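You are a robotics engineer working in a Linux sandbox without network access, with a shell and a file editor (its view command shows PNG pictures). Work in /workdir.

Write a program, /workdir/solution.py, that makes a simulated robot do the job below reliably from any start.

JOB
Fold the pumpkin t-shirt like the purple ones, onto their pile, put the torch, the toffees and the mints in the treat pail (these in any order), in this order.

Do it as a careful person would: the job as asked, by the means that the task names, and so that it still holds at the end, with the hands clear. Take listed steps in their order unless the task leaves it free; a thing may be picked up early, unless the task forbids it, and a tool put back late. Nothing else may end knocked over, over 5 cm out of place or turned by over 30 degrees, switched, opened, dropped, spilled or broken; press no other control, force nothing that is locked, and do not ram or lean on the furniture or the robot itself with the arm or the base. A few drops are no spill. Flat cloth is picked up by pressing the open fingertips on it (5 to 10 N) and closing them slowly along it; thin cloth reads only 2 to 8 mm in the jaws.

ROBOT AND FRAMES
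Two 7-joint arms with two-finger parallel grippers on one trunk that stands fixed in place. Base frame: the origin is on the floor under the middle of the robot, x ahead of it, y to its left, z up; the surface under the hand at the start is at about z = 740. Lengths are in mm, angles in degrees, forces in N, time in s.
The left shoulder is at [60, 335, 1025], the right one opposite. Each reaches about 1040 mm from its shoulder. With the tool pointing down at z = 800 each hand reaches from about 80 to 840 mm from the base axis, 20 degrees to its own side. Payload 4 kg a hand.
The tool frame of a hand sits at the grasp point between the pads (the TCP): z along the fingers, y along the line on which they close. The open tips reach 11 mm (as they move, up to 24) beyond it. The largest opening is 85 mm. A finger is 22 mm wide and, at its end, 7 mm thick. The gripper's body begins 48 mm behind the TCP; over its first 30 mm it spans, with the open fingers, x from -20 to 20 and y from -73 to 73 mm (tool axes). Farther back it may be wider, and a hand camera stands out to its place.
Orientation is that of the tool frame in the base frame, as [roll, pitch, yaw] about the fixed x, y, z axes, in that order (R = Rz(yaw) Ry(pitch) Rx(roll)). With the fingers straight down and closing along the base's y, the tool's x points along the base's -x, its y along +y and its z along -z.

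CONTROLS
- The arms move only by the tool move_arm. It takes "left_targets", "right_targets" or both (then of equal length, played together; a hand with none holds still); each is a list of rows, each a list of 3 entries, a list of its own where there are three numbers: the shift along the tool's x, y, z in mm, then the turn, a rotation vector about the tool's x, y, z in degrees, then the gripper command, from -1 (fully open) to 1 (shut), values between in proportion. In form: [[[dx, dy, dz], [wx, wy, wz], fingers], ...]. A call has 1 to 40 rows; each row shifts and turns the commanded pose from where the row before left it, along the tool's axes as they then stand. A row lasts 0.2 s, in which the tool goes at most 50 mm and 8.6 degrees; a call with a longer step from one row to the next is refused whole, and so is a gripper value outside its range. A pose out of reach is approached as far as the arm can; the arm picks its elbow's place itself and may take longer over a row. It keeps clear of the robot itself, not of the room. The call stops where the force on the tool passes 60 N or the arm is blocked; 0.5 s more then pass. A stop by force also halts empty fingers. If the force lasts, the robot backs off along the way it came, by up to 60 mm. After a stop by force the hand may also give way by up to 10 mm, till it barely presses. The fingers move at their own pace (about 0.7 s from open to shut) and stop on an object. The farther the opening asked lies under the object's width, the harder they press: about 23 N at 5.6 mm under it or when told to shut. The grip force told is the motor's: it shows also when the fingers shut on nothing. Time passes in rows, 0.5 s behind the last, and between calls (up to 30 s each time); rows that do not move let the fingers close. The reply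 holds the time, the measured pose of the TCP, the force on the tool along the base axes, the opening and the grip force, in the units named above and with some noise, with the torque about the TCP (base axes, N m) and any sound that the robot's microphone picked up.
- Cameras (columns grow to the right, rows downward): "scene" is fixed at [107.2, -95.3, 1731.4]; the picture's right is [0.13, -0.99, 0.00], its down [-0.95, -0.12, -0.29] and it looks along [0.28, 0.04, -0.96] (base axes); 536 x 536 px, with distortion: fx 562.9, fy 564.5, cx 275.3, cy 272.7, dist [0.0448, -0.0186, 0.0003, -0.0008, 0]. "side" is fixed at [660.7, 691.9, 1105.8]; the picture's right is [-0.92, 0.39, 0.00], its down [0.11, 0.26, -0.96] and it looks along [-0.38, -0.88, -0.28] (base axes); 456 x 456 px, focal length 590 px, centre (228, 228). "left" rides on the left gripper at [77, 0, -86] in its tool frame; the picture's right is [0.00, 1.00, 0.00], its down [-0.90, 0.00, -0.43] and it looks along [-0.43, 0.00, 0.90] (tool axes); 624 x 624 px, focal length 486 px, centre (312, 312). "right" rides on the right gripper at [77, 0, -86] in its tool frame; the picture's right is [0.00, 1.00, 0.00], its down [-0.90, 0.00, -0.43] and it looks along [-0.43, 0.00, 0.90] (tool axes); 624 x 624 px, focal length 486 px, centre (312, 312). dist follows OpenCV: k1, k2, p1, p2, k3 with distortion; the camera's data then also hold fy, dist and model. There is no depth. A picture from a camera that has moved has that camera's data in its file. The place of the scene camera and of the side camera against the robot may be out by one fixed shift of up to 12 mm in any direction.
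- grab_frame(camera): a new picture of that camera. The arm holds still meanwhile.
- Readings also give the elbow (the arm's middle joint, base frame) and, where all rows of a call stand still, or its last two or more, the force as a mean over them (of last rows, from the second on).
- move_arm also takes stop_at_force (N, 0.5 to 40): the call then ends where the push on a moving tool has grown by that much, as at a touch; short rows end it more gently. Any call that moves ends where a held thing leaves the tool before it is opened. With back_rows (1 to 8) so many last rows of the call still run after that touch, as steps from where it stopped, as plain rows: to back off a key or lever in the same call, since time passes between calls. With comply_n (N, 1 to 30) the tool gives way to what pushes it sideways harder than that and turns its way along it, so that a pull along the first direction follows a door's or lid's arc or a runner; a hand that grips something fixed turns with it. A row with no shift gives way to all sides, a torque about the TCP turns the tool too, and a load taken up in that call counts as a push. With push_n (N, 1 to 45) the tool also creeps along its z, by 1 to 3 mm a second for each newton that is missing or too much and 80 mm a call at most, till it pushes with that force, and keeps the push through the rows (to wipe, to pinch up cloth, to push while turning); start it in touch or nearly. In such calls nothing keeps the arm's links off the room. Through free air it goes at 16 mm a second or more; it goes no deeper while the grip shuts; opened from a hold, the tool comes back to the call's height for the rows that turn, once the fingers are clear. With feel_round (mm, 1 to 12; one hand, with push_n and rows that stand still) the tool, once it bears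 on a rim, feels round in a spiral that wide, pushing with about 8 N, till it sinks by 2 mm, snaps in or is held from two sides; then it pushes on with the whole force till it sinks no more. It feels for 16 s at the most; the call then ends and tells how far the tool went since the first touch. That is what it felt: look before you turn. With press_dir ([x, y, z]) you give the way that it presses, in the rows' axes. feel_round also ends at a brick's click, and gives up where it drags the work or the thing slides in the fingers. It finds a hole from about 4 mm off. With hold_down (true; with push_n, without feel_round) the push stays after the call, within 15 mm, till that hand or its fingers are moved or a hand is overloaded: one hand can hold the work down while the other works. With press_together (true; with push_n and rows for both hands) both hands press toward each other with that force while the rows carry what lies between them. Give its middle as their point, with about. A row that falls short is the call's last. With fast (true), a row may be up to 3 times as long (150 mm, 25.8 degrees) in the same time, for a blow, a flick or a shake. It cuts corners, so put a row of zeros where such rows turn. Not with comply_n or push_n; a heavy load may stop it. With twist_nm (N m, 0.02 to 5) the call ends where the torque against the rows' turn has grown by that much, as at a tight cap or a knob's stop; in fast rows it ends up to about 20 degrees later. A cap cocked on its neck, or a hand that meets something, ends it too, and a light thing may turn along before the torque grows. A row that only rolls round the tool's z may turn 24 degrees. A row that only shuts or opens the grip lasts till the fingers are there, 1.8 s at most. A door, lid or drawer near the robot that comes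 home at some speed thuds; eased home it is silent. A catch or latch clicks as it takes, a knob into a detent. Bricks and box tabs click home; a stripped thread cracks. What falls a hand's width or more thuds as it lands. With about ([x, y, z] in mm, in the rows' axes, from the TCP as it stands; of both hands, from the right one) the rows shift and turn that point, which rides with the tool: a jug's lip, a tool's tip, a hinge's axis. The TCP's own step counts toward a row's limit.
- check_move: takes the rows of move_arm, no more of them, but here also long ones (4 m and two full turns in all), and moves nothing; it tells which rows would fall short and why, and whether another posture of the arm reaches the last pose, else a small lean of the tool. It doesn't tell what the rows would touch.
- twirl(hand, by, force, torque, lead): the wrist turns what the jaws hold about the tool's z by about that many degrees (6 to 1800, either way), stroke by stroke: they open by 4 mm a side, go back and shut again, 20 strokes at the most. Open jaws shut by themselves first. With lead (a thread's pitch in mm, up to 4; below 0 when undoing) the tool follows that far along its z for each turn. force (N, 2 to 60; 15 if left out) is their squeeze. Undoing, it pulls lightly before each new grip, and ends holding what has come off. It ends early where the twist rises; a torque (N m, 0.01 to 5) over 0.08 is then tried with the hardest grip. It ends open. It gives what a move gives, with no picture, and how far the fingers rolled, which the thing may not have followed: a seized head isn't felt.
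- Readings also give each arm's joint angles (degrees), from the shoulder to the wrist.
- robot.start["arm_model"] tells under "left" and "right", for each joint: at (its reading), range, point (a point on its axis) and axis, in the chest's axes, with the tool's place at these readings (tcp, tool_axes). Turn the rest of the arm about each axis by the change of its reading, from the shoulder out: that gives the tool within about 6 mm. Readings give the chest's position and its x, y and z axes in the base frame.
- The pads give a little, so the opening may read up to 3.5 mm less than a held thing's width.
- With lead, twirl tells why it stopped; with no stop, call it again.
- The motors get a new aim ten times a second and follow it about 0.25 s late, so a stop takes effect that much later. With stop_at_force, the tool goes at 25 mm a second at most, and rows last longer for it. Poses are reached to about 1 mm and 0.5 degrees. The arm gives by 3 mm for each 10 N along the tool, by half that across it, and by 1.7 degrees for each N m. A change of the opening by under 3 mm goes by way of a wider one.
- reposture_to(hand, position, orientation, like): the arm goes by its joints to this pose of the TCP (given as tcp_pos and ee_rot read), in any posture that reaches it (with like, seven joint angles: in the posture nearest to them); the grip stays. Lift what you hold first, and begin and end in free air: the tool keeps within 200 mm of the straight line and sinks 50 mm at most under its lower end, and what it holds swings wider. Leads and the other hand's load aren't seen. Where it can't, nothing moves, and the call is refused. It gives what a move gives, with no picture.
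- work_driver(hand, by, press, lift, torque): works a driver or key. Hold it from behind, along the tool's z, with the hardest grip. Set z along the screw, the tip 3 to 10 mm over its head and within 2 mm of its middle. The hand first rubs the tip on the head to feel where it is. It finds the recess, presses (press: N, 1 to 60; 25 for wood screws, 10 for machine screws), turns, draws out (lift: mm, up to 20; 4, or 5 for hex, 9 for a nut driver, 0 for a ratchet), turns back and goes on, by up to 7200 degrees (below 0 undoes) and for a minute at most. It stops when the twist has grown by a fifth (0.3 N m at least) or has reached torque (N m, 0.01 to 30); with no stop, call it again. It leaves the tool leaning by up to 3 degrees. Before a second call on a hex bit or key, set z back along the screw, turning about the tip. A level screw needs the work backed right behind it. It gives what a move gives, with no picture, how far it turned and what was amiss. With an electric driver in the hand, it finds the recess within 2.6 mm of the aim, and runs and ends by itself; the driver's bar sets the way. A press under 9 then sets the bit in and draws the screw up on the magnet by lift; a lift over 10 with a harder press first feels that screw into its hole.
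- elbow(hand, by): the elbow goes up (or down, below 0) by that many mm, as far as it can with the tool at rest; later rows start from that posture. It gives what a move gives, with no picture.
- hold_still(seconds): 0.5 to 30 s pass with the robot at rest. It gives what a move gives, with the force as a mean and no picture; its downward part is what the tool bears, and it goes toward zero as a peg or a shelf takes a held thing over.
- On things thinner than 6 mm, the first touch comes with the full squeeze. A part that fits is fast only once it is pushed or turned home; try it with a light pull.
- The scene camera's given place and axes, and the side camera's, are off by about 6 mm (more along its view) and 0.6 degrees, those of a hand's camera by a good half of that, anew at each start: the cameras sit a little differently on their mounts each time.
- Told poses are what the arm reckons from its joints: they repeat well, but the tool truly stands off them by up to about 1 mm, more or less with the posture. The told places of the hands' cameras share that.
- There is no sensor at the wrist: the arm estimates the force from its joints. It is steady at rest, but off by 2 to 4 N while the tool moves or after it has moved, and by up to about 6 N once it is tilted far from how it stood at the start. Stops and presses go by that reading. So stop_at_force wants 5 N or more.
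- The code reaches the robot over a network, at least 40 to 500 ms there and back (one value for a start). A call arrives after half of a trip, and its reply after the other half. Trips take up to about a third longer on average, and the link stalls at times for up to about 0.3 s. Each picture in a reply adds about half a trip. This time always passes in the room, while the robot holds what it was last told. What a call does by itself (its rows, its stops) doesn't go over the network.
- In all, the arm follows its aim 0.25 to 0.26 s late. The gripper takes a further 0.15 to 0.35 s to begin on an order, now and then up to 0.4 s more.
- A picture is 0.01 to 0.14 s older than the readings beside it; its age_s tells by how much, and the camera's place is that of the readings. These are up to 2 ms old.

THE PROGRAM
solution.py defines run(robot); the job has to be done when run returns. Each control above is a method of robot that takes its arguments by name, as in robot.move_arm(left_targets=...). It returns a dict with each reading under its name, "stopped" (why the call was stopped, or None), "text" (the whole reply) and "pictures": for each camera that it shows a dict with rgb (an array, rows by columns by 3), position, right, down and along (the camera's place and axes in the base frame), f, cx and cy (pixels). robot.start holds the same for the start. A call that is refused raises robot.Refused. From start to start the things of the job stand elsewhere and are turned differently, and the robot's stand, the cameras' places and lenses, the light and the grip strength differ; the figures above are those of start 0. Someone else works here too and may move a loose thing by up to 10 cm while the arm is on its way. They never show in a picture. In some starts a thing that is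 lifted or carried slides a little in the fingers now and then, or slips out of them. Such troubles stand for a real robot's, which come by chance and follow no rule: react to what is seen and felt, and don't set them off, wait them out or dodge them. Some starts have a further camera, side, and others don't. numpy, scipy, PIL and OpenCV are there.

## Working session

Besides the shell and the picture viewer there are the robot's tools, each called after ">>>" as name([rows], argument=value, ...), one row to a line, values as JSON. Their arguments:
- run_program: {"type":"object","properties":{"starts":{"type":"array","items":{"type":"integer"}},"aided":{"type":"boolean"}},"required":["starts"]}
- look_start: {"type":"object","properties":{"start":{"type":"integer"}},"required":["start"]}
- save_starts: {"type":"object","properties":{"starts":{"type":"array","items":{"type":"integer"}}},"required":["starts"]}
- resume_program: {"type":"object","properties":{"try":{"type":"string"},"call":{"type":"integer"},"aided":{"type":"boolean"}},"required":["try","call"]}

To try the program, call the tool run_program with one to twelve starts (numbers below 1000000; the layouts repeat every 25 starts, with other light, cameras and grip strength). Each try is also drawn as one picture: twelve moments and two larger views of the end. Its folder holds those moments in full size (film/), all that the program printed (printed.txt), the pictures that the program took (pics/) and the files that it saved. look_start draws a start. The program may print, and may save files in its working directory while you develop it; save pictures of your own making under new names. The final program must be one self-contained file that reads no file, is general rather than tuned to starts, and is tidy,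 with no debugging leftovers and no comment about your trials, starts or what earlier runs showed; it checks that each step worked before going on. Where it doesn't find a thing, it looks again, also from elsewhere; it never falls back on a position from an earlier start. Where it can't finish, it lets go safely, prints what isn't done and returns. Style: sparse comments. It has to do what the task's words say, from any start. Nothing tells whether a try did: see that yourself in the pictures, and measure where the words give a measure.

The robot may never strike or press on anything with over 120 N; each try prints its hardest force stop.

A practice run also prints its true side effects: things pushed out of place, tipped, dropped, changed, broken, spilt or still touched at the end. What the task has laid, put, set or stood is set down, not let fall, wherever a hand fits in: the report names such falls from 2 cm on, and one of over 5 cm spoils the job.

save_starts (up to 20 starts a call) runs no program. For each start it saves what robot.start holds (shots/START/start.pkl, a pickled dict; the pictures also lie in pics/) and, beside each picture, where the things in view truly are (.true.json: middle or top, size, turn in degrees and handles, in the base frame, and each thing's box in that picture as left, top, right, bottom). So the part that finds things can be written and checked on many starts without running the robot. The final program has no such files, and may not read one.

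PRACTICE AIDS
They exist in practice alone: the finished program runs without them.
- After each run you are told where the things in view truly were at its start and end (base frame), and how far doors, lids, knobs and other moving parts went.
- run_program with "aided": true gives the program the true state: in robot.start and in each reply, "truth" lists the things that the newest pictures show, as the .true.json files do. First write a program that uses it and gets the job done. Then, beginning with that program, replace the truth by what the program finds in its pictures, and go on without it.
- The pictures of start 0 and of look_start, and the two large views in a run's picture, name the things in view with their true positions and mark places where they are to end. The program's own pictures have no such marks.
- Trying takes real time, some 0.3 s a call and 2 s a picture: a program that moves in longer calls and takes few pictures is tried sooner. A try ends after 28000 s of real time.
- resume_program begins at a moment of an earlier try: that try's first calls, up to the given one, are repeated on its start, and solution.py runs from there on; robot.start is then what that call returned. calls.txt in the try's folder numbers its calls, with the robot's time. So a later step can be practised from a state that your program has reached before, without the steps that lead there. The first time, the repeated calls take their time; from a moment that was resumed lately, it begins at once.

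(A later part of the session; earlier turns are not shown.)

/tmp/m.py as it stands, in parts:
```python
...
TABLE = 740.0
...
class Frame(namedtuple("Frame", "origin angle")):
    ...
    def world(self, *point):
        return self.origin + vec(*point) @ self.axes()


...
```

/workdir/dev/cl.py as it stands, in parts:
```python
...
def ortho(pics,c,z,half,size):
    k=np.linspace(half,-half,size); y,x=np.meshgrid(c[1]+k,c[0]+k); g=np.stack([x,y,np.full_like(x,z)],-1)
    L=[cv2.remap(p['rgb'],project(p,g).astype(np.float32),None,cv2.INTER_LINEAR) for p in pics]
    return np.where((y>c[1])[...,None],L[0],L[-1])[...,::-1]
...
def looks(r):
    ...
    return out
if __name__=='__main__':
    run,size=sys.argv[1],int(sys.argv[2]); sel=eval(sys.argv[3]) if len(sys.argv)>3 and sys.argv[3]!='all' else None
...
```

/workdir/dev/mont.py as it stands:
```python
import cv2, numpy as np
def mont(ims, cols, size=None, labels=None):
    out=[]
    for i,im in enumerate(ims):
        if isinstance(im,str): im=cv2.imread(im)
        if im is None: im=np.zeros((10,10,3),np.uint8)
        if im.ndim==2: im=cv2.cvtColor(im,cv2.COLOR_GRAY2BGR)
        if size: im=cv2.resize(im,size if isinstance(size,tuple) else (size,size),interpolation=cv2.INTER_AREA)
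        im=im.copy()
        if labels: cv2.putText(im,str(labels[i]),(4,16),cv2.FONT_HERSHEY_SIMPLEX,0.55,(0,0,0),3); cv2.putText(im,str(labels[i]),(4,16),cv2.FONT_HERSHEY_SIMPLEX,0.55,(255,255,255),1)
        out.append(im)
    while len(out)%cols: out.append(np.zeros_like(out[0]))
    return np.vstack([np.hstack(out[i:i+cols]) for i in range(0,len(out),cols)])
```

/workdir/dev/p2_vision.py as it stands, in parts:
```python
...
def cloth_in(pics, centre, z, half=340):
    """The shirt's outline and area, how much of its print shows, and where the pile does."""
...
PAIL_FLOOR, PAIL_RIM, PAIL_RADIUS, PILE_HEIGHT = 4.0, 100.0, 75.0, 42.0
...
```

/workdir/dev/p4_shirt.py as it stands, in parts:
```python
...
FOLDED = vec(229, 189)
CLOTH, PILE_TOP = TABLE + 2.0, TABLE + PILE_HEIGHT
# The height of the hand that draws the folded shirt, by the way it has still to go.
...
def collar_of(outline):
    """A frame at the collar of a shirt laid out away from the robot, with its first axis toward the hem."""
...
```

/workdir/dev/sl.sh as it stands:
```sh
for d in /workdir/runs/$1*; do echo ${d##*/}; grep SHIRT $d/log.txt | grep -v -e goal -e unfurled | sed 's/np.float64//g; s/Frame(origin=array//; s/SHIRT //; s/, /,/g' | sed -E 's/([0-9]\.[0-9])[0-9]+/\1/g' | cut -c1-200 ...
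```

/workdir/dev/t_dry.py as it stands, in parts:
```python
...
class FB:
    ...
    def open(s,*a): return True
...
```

View /workdir/viz/m.png

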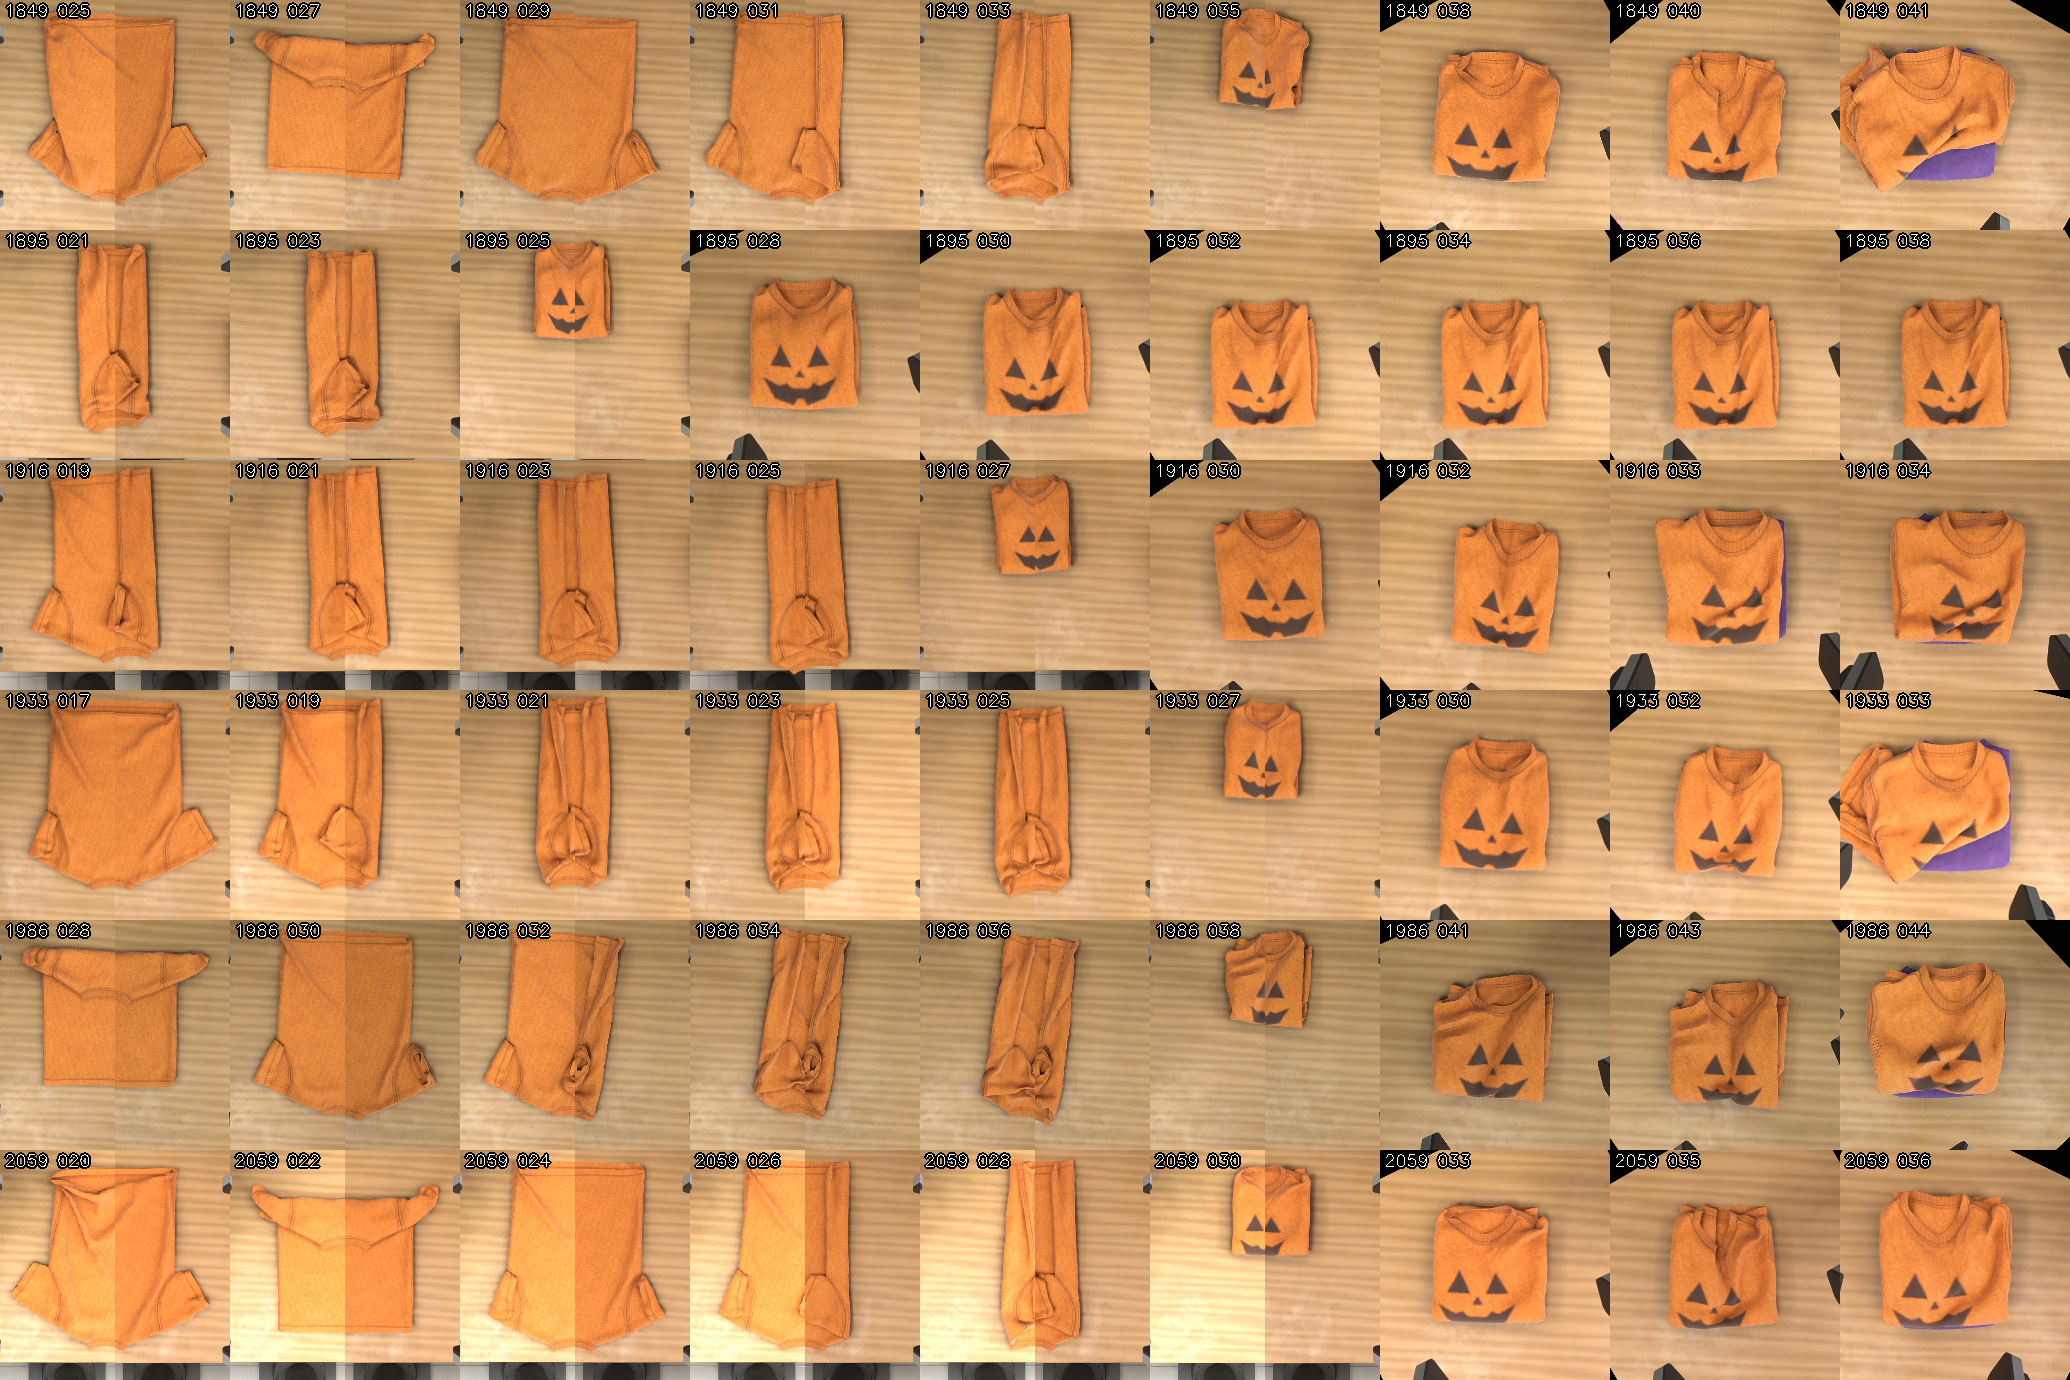

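```bash
cd /workdir; for d in runs/028*; do echo == ${d##*/}; grep -E "^#[0-9]+ \[[^]]*\] pinch<fold_half" $d/log.txt | sed -E 's/ j\[[^]]*\]//g' | cut -c1-220; grep "find pile" $d/log.txt | tr '\n' ' '; echo; done; sh dev/sl.sh 027 | grep -E -B1 -A1 "^one|^027" | grep -v "^--" | grep -v ^neat | cut -c1-170
```

```text
== 028_start1805
#140 [297.6 1331s] pinch<fold_half<fold l:[488,-66,746] y-101 l[-5,-27] F[0.9,0.5,4.5] g1.9 r:[467,-188,747] y100 l[-4,27] F[2.5,0.1,11.5] g1.9 
   find pile [ 651.7 -830.6] 0 0 2    find pile [ 652.3 -831.3] 0 0 2 
== 028_start1849
#166 [341.6 1902s] pinch<fold_half<fold l:[361,80,746] y-103 l[-6,-27] F[2.3,-2.6,5.7] g2.4 r:[361,-41,746] y98 l[-4,27] F[0.3,0.8,5.4] g2.9 
   find pile [ 452.7 -531.5] 0 0 2    find pile [ 453.  -531.9] 0 0 2 
== 028_start1856
#95 [211.6 1215s] pinch<fold_half<fold l:[401,122,747] y-101 l[-5,-26] F[0.5,-0.7,5.1] g0.0 r:[400,4,749] y100 l[-4,27] F[1.0,-0.3,11.6] g0.0 
#96 [212.9 1233s] pinch<fold_half<fold SHORT l:[400,122,754] y-101 l[-5,-26] F[-0.4,-0.4,0.7] g0.0 r:[397,2,753] y100 l[-4,27] F[-0.9,-0.6,-0.4] g0.0 !! stopped in row 1 (left hand): the held thing left the tool; the com
#105 [225.8 1315s] pinch<fold_half<fold l:[397,122,748] y-101 l[-5,-27] F[1.7,-0.1,8.0] g2.7 r:[383,5,748] y99 l[-4,27] F[-0.6,-1.2,9.3] g1.7 
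#106 [226.7 1326s] pinch<fold_half<fold r:[382,3,754] y99 l[-4,27] F[-1.6,-1.0,-2.7] g1.7 
#115 [241.5 1428s] pinch<fold_half<fold l:[395,121,748] y-101 l[-5,-27] F[2.2,-1.6,9.6] g2.7 r:[379,3,748] y99 l[-3,27] F[1.0,0.0,9.3] g2.7 
   find pile [ 553.1 -333.4] 3 0 2    find pile [ 553.9 -333.9] -1 0 2    find pile [ 554.1 -333.8] -1 0 2 
== 028_start1895
#91 [222.1 1264s] pinch<fold_half<fold l:[370,3,747] y-98 l[-4,-27] F[1.0,-0.1,7.5] g0.0 r:[380,-116,748] y102 l[-5,27] F[0.2,-0.3,12.4] g3.2 
#92 [223.0 1279s] pinch<fold_half<fold l:[369,5,752] y-98 l[-4,-27] F[0.8,-1.5,-0.6] g0.0 
#101 [238.5 1397s] pinch<fold_half<fold l:[355,4,747] y-99 l[-4,-27] F[4.1,-1.6,10.2] g1.4 r:[377,-114,748] y102 l[-5,27] F[0.6,0.5,12.9] g4.0 
#102 [239.4 1409s] pinch<fold_half<fold l:[353,6,753] y-98 l[-4,-27] F[0.1,0.5,-1.1] g1.4 
#111 [256.2 1527s] pinch<fold_half<fold l:[351,5,747] y-99 l[-4,-27] F[2.8,-0.4,10.6] g2.9 r:[368,-112,747] y102 l[-5,27] F[1.2,-0.2,12.4] g4.0 
   find pile [ 503.8 -435.5] 3 0 2    find pile [ 504.2 -435.7] 0 0 2    find pile [ 503.8 -435.6] 0 0 2    find pile [ 504.1 -435.4] 0 0 2    find pile [ 503.9 -435.5] 0 0 2    find pile [ 503.9 -435.6] 0 0 2 
== 028_start1916
#103 [213.7 1088s] pinch<fold_half<fold l:[423,153,748] y-97 l[-2,-27] F[0.5,-1.4,9.3] g0.0 r:[416,31,746] y104 l[-6,26] F[1.3,0.1,4.0] g0.7 
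#104 [215.2 1108s] pinch<fold_half<fold l:[420,154,754] y-97 l[-3,-27] F[-1.4,-1.8,-1.4] g0.0 r:[414,29,754] y104 l[-7,26] F[0.5,-0.3,-0.9] g0.5 
#113 [228.7 1191s] pinch<fold_half<fold l:[406,153,748] y-97 l[-3,-27] F[2.0,-1.8,8.9] g0.0 r:[404,30,746] y104 l[-6,26] F[0.3,0.1,4.1] g1.6 
#114 [229.5 1202s] pinch<fold_half<fold l:[404,154,753] y-97 l[-3,-27] F[-0.1,-1.4,-0.5] g0.0 r:[402,30,754] y104 l[-6,26] F[0.3,1.1,-1.0] g1.6 
#123 [242.2 1278s] pinch<fold_half<fold l:[392,151,748] y-97 l[-3,-27] F[-0.3,-2.2,9.6] g2.3 r:[393,30,746] y104 l[-6,26] F[0.7,-0.3,5.1] g2.1 
   find pile [ 599.7 -287.3] 0 0 2    find pile [ 600.2 -287.4] 0 0 2 
== 028_start1933
#102 [211.5 961s] pinch<fold_half<fold l:[368,62,748] y-101 l[-5,-27] F[1.0,0.9,7.4] g0.0 r:[374,-58,748] y99 l[-4,27] F[4.3,-0.3,9.6] g1.9 
#103 [212.3 979s] pinch<fold_half<fold l:[366,62,755] y-101 l[-5,-27] F[-1.4,0.8,-0.4] g0.0 
#112 [227.8 1111s] pinch<fold_half<fold l:[356,60,748] y-101 l[-5,-27] F[1.0,0.2,7.6] g0.0 r:[374,-59,748] y99 l[-4,27] F[2.3,-2.1,9.3] g3.7 
#113 [228.7 1123s] pinch<fold_half<fold l:[353,61,754] y-101 l[-5,-27] F[-1.2,0.4,-1.7] g0.0 
#122 [244.0 1235s] pinch<fold_half<fold l:[350,60,749] y-101 l[-4,-27] F[2.3,1.0,12.1] g2.5 r:[352,-59,748] y100 l[-4,27] F[2.2,-2.1,9.9] g1.9 
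   find pile [ 450.9 -433.8] -1 0 2    find pile [ 450.  -433.6] 3 0 2 
== 028_start1952

== 028_start1986
#172 [373.0 1907s] pinch<fold_half<fold l:[393,38,747] y-102 l[-4,-27] F[2.4,-1.3,11.5] g1.9 r:[356,-86,747] y100 l[-4,27] F[2.5,-0.8,10.7] g0.0 
#173 [373.9 1915s] pinch<fold_half<fold r:[353,-87,752] y100 l[-5,27] F[-0.4,-2.9,-0.4] g0.0 
#182 [389.2 1984s] pinch<fold_half<fold l:[395,41,748] y-102 l[-4,-27] F[0.7,-1.0,12.3] g1.9 r:[346,-85,747] y100 l[-4,27] F[3.4,-0.7,8.3] g2.4 
   find pile [ 454.7 -733.4] 0 0 2    find pile [ 454.4 -733.5] -1 0 2 
== 028_start2003
#119 [248.6 1315s] pinch<fold_half<fold l:[382,218,748] y-99 l[-4,-27] F[-0.3,-1.9,7.1] g2.0 r:[378,96,747] y101 l[-5,27] F[0.5,2.6,4.3] g0.0 
#120 [249.4 1325s] pinch<fold_half<fold r:[375,95,753] y101 l[-5,26] F[-0.3,1.2,-1.2] g0.0 
#129 [264.3 1425s] pinch<fold_half<fold l:[377,214,748] y-99 l[-4,-27] F[-0.3,-0.9,7.8] g2.3 r:[373,94,748] y102 l[-5,27] F[1.4,2.3,7.9] g1.7 
#130 [265.1 1438s] pinch<fold_half<fold r:[370,93,753] y101 l[-5,27] F[-0.9,1.3,-1.3] g1.7 
#139 [279.4 1538s] pinch<fold_half<fold l:[373,211,748] y-99 l[-4,-27] F[0.6,-0.4,9.8] g2.6 r:[373,91,748] y102 l[-5,27] F[0.6,2.5,8.7] g2.3 
   find pile [ 550.4 -235.6] 2 0 2    find pile [ 549.9 -236.2] 2 0 2 
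== 028_start2037
#92 [199.0 1099s] pinch<fold_half<fold l:[376,-53,748] y-99 l[-4,-27] F[-0.9,-1.1,6.7] g1.6 r:[387,-170,748] y102 l[-5,27] F[3.2,1.3,15.4] g2.9 
#93 [199.8 1111s] pinch<fold_half<fold l:[374,-51,754] y-98 l[-4,-27] F[-1.4,-0.3,-0.7] g1.6 
#102 [214.9 1229s] pinch<fold_half<fold l:[357,-55,748] y-99 l[-4,-27] F[0.2,-0.7,7.7] g2.4 r:[387,-172,747] y102 l[-5,27] F[4.3,2.1,10.7] g3.5 
   find pile [ 502.3 -535.9] 1 0 2    find pile [ 502.4 -536.2] 0 0 2 
== 028_start2059
#138 [312.9 1501s] pinch<fold_half<fold l:[415,51,747] y-103 l[-6,-27] F[1.6,-1.6,10.6] g2.0 r:[433,-75,748] y98 l[-3,27] F[1.9,0.6,11.7] g2.4 
   find pile [ 604.2 -583. ] 0 0 2    find pile [ 604.1 -583.1] 0 0 2 
== 028_start2093

027_start1652
V 0 1.0 (94.0,121.0) 14.0
packet [5. 4.] a-1.2 222x198 f0.8
027_start1656
V 0 1.0 (94.0,121.0) 14.0
packet [3. 5.] a0.4 211x217 f0.8
027_start1686
V 1 0.5 (94.0,121.0) 32.0
packet [ 8. 44.] a-42.0 286x271 f0.6
027_start1695
V 1 0.5 (94.0,121.0) 32.0
packet [4. 7.] a-3.0 220x215 f0.8
027_start1705
V 2 0.0 (94.0,121.0) 14.0
failed the right hand does not get to [553.  44. 910.]
027_start1721
V 2 0.0 (94.0,121.0) 14.0
packet [10. -2.] a0.1 226x208 f0.9
027_start1728
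V 3 1.0 (94.0,113.0) 32.0
packet [ 5. 15.] a-1.4 215x190 f0.9
027_start1731
V 3 1.0 (94.0,113.0) 32.0
packet [ 0. 13.] a2.6 216x193 f0.8
027_start1766
V 4 0.5 (94.0,113.0) 14.0
packet [11.  4.] a-6.4 224x204 f0.8
027_start1770
V 4 0.5 (94.0,113.0) 14.0
packet [ 2. -3.] a-0.2 231x171 f0.9
027_start1783
V 5 0.0 (94.0,113.0) 32.0
packet [ 0. -2.] a1.6 226x208 f0.8
027_start1798
V 5 0.0 (94.0,113.0) 32.0
```

View /workdir/runs/028_start1952/film/08_104s.png

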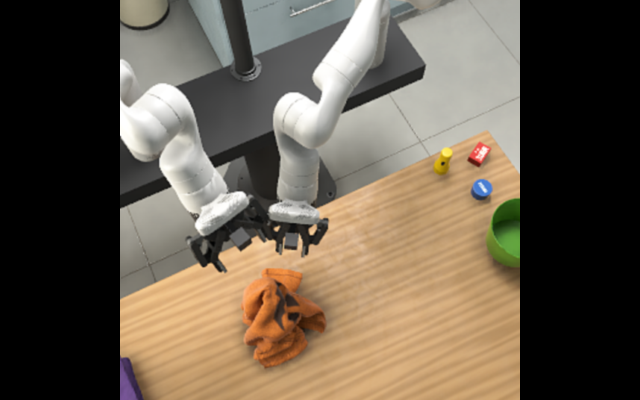

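```bash
cd /workdir; sh dev/sl.sh 027 | grep -E "^027|^u|^one|^side|^half" | cut -c1-170 | head -70; for d in runs/027*; do echo == ${d##*/}; grep -E "^#[0-9]+ \[[^]]*\] pinch<fold_half" $d/log.txt | grep -oE " [lr]:|g[0-9.]+ " | tr -d '\n'; echo; done; diff <(sed -n '/def fold_side/,/def fold(/p' dev/old_p4c.py) <(sed -n '/def fold_side/,/def fold(/p' dev/p4_shirt.py)
cat > dev/t_slv.py <<'E'
import sys; sys.argv=['x']; exec(open('/workdir/dev/cl.py').read().split("if __name__")[0])
exec(open('/workdir/dev/p4_shirt.py').read().replace('CLOTH, PILE_TOP = TABLE + 2.0, TABLE + PILE_HEIGHT','CLOTH=742'))
rows=[]
for r in sorted(glob.glob('/workdir/runs/028_*')):
    L=[l for l in looks(r) if len(l[1])==2]
    C=[cloth_in(ps,c,742) for n,ps,c,z,h in L]
    i=[k for k in range(len(C)) if C[k].area>135000]
    if not i: continue
    i=i[-1]; f=collar_of(C[i].outline); k=r[-4:]
    rows+=[(k+' R',ortho(L[i][1][1:],f.world(100,-170),743,90,200)),(k+' R1',ortho(L[i+1][1][1:],f.world(100,-50),743,90,200)),
           (k+' L',ortho(L[i+1][1][:1],f.world(100,170),743,90,200)),(k+' L1',ortho(L[i+2][1][:1],f.world(100,50),743,90,200))]
cv2.imwrite('/workdir/viz/m2.png',mont([c[1] for c in rows],8,240,[c[0] for c in rows]))
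E
python3 dev/t_slv.py
```

```text
027_start1652
u4.7 A145 [452.  19.] a-3.6 L-1..447 W196,-249 [[156,193,172,160,157,157],[-153,-246,-221,-163,-163,-162]]
sides [452.  19.] a-3.6 L5..451 W95,-91 [[85,89,89,93,93,88],[-90,-89,-86,-86,-86,-82]]
027_start1656
u21.6 A137 [350.  65.] a-0.5 L-1..450 W192,-242 [[111,149,180,129,142,151],[-145,-238,-217,-159,-158,-159]]
u11.7 A141 [346.  45.] a0.8 L-1..449 W187,-233 [[149,181,168,155,154,153],[-145,-232,-215,-156,-157,-159]]
u10.5 A141 [347.  55.] a0.2 L-1..449 W190,-238 [[149,187,168,153,150,149],[-144,-233,-211,-157,-159,-163]]
sides [347.  55.] a0.2 L3..455 W101,-92 [[92,99,98,101,99,97],[-87,-89,-92,-92,-88,-81]]
027_start1686
u23.9 A137 [350. -19.] a-2.0 L-5..426 W233,-236 [[137,225,209,152,153,160],[-152,-234,-207,-152,-154,-158]]
u6.0 A143 [340. -24.] a-1.4 L-2..451 W208,-223 [[156,202,180,159,157,157],[-152,-221,-185,-156,-158,-159]]
sides [340. -24.] a-1.4 L-0..451 W112,-104 [[99,104,108,112,110,100],[-98,-104,-99,-96,-90,-83]]
027_start1695
u28.3 A133 [344. -31.] a-2.7 L-1..433 W182,-241 [[119,160,182,138,146,151],[-145,-236,-219,-160,-159,-158]]
u8.0 A142 [344. -44.] a0.3 L-2..448 W232,-229 [[135,217,213,150,146,146],[-145,-202,-213,-157,-160,-161]]
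sides [344. -44.] a0.3 L12..459 W95,-117 [[72,83,84,90,94,89],[-78,-89,-96,-99,-109,-117]]
027_start1705
u12.5 A141 [ 458. -152.] a-1.2 L-2..447 W223,-238 [[110,215,199,146,151,155],[-146,-210,-214,-161,-159,-161]]
u3.1 A145 [ 453. -150.] a-2.0 L-0..450 W204,-244 [[153,198,176,160,157,156],[-144,-235,-220,-159,-161,-161]]
027_start1721
u26.6 A132 [462.   0.] a-0.3 L-1..447 W182,-208 [[112,182,172,139,148,155],[-132,-176,-195,-156,-159,-162]]
u6.9 A143 [456.   0.] a1.2 L-1..438 W239,-246 [[136,218,218,154,150,152],[-153,-231,-218,-163,-163,-163]]
sides [456.   0.] a1.2 L7..456 W97,-93 [[89,92,93,95,97,96],[-92,-90,-92,-93,-91,-87]]
027_start1728
u12.9 A140 [350. 149.] a1.3 L-1..448 W185,-229 [[153,181,162,155,155,152],[-139,-229,-214,-159,-159,-162]]
u8.8 A141 [355. 149.] a2.1 L-1..443 W197,-240 [[149,194,174,157,157,156],[-148,-224,-215,-161,-162,-164]]
sides [355. 149.] a2.1 L10..454 W98,-84 [[85,91,92,96,97,95],[-73,-78,-82,-84,-83,-79]]
027_start1731
u5.2 A144 [358.  64.] a-1.2 L-1..451 W199,-244 [[157,194,171,156,155,156],[-139,-238,-221,-161,-159,-158]]
sides [358.  64.] a-1.2 L5..465 W94,-82 [[81,87,88,92,90,93],[-76,-77,-80,-82,-80,-78]]
027_start1766
u1.0 A148 [410. 110.] a-0.8 L-2..446 W244,-239 [[154,240,216,158,159,149],[-149,-226,-224,-163,-158,-157]]
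sides [410. 110.] a-0.8 L8..466 W92,-89 [[78,77,77,79,83,90],[-76,-80,-84,-89,-89,-86]]
027_start1770
u11.9 A140 [354. -58.] a1.2 L-0..433 W240,-234 [[153,234,216,152,149,147],[-140,-203,-217,-164,-163,-165]]
u3.9 A146 [340. -32.] a-1.9 L-3..451 W230,-244 [[130,227,210,149,148,147],[-146,-240,-220,-161,-161,-164]]
sides [340. -32.] a-1.9 L9..467 W91,-72 [[83,85,87,89,89,89],[-58,-64,-66,-70,-71,-70]]
027_start1783
u3.4 A145 [354. -24.] a3.6 L-1..445 W216,-252 [[154,212,177,153,149,148],[-153,-245,-228,-167,-168,-166]]
sides [354. -24.] a3.6 L-0..457 W99,-87 [[92,99,97,97,94,92],[-86,-86,-86,-87,-85,-85]]
027_start1798
u7.4 A143 [342. -17.] a2.7 L-0..448 W195,-248 [[155,188,165,152,150,153],[-150,-244,-223,-162,-163,-164]]
sides [342. -17.] a2.7 L7..461 W91,-85 [[82,87,89,91,91,89],[-78,-81,-83,-85,-83,-82]]
== 027_start1652
 l:g2.4  r:g1.7  r:g35.7  r:g3.7 
== 027_start1656
 l:g1.5  r:g1.9  l:g34.8  l:g2.2 
== 027_start1686
 l:g2.4  r:g1.9 
== 027_start1695
 l:g1.9  r:g2.6 
== 027_start1705

== 027_start1721
 l:g1.6  r:g0.0  l:g35.6  r:g34.7  l:g2.5  r:g2.5 
== 027_start1728
 l:g2.7  r:g0.0  r:g34.8  r:g2.7 
== 027_start1731
 l:g1.9  r:g0.0  r:g34.8  r:g2.4 
== 027_start1766
 l:g0.0  r:g1.9  l:g34.8  l:g3.1 
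== 027_start1770
 l:g0.0  r:g0.0  l:g34.8  r:g34.8  l:g2.4  r:g3.3 
== 027_start1783
 l:g1.5  r:g0.0  l:g35.5  r:g34.8  l:g2.1  r:g3.2 
== 027_start1798
 l:g2.0  r:g2.9 
1c1
<     def fold_side(self, frame, outline, side, hem_half=100.0, top_half=116.0):
---
>     def fold_side(self, frame, outline, side, hem_edge, top_edge):
4,11c4,16
<         own, other = HANDS[::side]
<         out = frame.angle + side * 90
<         spots = {own: edge_at(o, furthest(o, side * 45)[1] - side * 19, 0) - (5, 0),
<                  other: furthest(o[o[:, 0] < 200], side * 112) - (0, side * 4)}
<         at = {own: pinch_pose(own, frame.world(spots[own]), frame.angle, 15.0),
<               other: pinch_pose(other, frame.world(spots[other]), out, 25.0)}
<         if not self.pinch(at, outline.mean(0), 30.0, in_turn=True):
<             return False
---
>         corner = edge_at(o, furthest(o, side * 45)[1] - side * 19, 0) - (5, 0)
>         cuff = furthest(o[o[:, 0] < 200], side * 112) - (0, side * 4)
>         crossed = side * frame.world(corner)[1] > 60
>         far, near = HANDS[::side if crossed else -side]
>         across = frame.angle - SIDE[near] * 90
>         # For each hand: its spot, where it lets go, its yaw, its first lean and its last.
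>         parts = {far: (corner, 2 * hem_edge + 4 - side * corner[1], frame.angle, 15.0, 30 * unit(frame.angle + side * 90)),
>                  near: (cuff, 2 * top_edge - 64 - 0.44 * side * cuff[1], across, 25.0 * crossed, 45 * unit(across))}
>         at = {h: pinch_pose(h, frame.world(spot), yaw, tilt) for h, (spot, _, yaw, tilt, _) in parts.items() if side * spot[1] > 108}
>         if len(at) == 1:
>             self.room.use(*at)
>         if not at or not self.pinch(at, outline.mean(0), 30.0, in_turn=True):
>             return
15,16c20,22
<             for hand, half in ((own, hem_half), (other, top_half)):
<                 flap = abs(spots[hand][1]) - 4 - half
---
>             for hand, p in at.items():
>                 (along, start), end, _, _, lean = parts[hand]
>                 flap = (side * start - 4 - min(end, 66)) / 2
18,20c24,25
<                 tip = vec(frame.world(spots[hand][0], side * (half + c)), CLOTH + 2 + 0.6 * s + 14 * min(angle / 90, 1))
<                 lean = at[hand].lean + (unit(out) * (45 if hand == other else 30) - at[hand].lean) * angle / 180
<                 legs[-1][hand] = within_reach(hand, at[hand].but(tip=tip, lean=lean))
---
>                 tip = vec(frame.world(along, start - side * (4 + flap - c)), CLOTH + 2 + 0.6 * s + 14 * min(angle / 90, 1))
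>                 legs[-1][hand] = within_reach(hand, p.but(tip=tip, lean=p.lean + (lean - p.lean) * angle / 180))
22,23c27
<         self.release(HANDS, 28.0, back=25.0)
<         return True
---
>         self.release(list(at), 28.0, back=25.0)
25c29
<     def fold_half(self, frame, outline):
---
>     def fold_half(self, frame, outline, depth):
29c33,34
<         top, hem = ([side_between(o, *part, SIDE[h]) for h in HANDS] for part in ((0, 45), (end - 60, end)))
---
>         first = o[:, 0].min()
>         top, hem = ([side_between(o, *part, SIDE[h]) for h in HANDS] for part in ((first + 30, first + 80), (end - 80, end - 20)))
31c36
<         spots = {h: edge_at(o, t - SIDE[h] * 14, 180) + (6, 0) for h, t in zip(HANDS, top)}
---
>         spots = {h: edge_at(o, np.mean(top) + SIDE[h] * 62, 180) + (depth, 0) for h in HANDS}
33,34c38,39
<         if not self.pinch(at, outline.mean(0), 35.0):
<             return False
---
>         if not self.pinch(at, outline.mean(0), 24.0 + 1.5 * depth, tries=1):
>             return
40c45
<                 tip = vec(frame.world(crease - c, across + (shift + SIDE[hand] * 4) * angle / 180),
---
>                 tip = vec(frame.world(crease - c, across + (shift + SIDE[hand] * 3) * angle / 180),
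45d49
<         return True
47,60c51
<     def tow(self, box, shift, level, heights):
<         """Draws the folded shirt along by its leading edge; `heights` pairs the way still to go with the hand's height."""
<         hand, way = "right", heading(shift)
<         self.room.use(hand)
<         slant = np.maximum(abs(unit(way - box.frame.angle)), 1e-3)
<         spot = box.frame.origin + min((vec(box.length, box.width) / 2 - 13) / slant) * unit(way)
<         yaw = azimuth(hand, spot) + wrap(way + 90 - azimuth(hand, spot), 180)
<         last = within_reach(hand, pose(vec(spot + shift, TABLE + 30), yaw), yaw)
<         at = pinch_pose(hand, spot, yaw, last.lean @ unit(yaw), level + 5)
<         if not self.pinch({hand: at}, box.frame.origin, 55.0):
<             return
<         path = [at.but(tip=vec(spot + shift - min(rest, norm(shift)) * unit(way), z)) for rest, z in heights]
<         self.body.move(*({hand: within_reach(hand, p)} for p in path), step=20.0)
<         self.release([hand], 45.0, back=25.0)
---
>     def fold(self):
```

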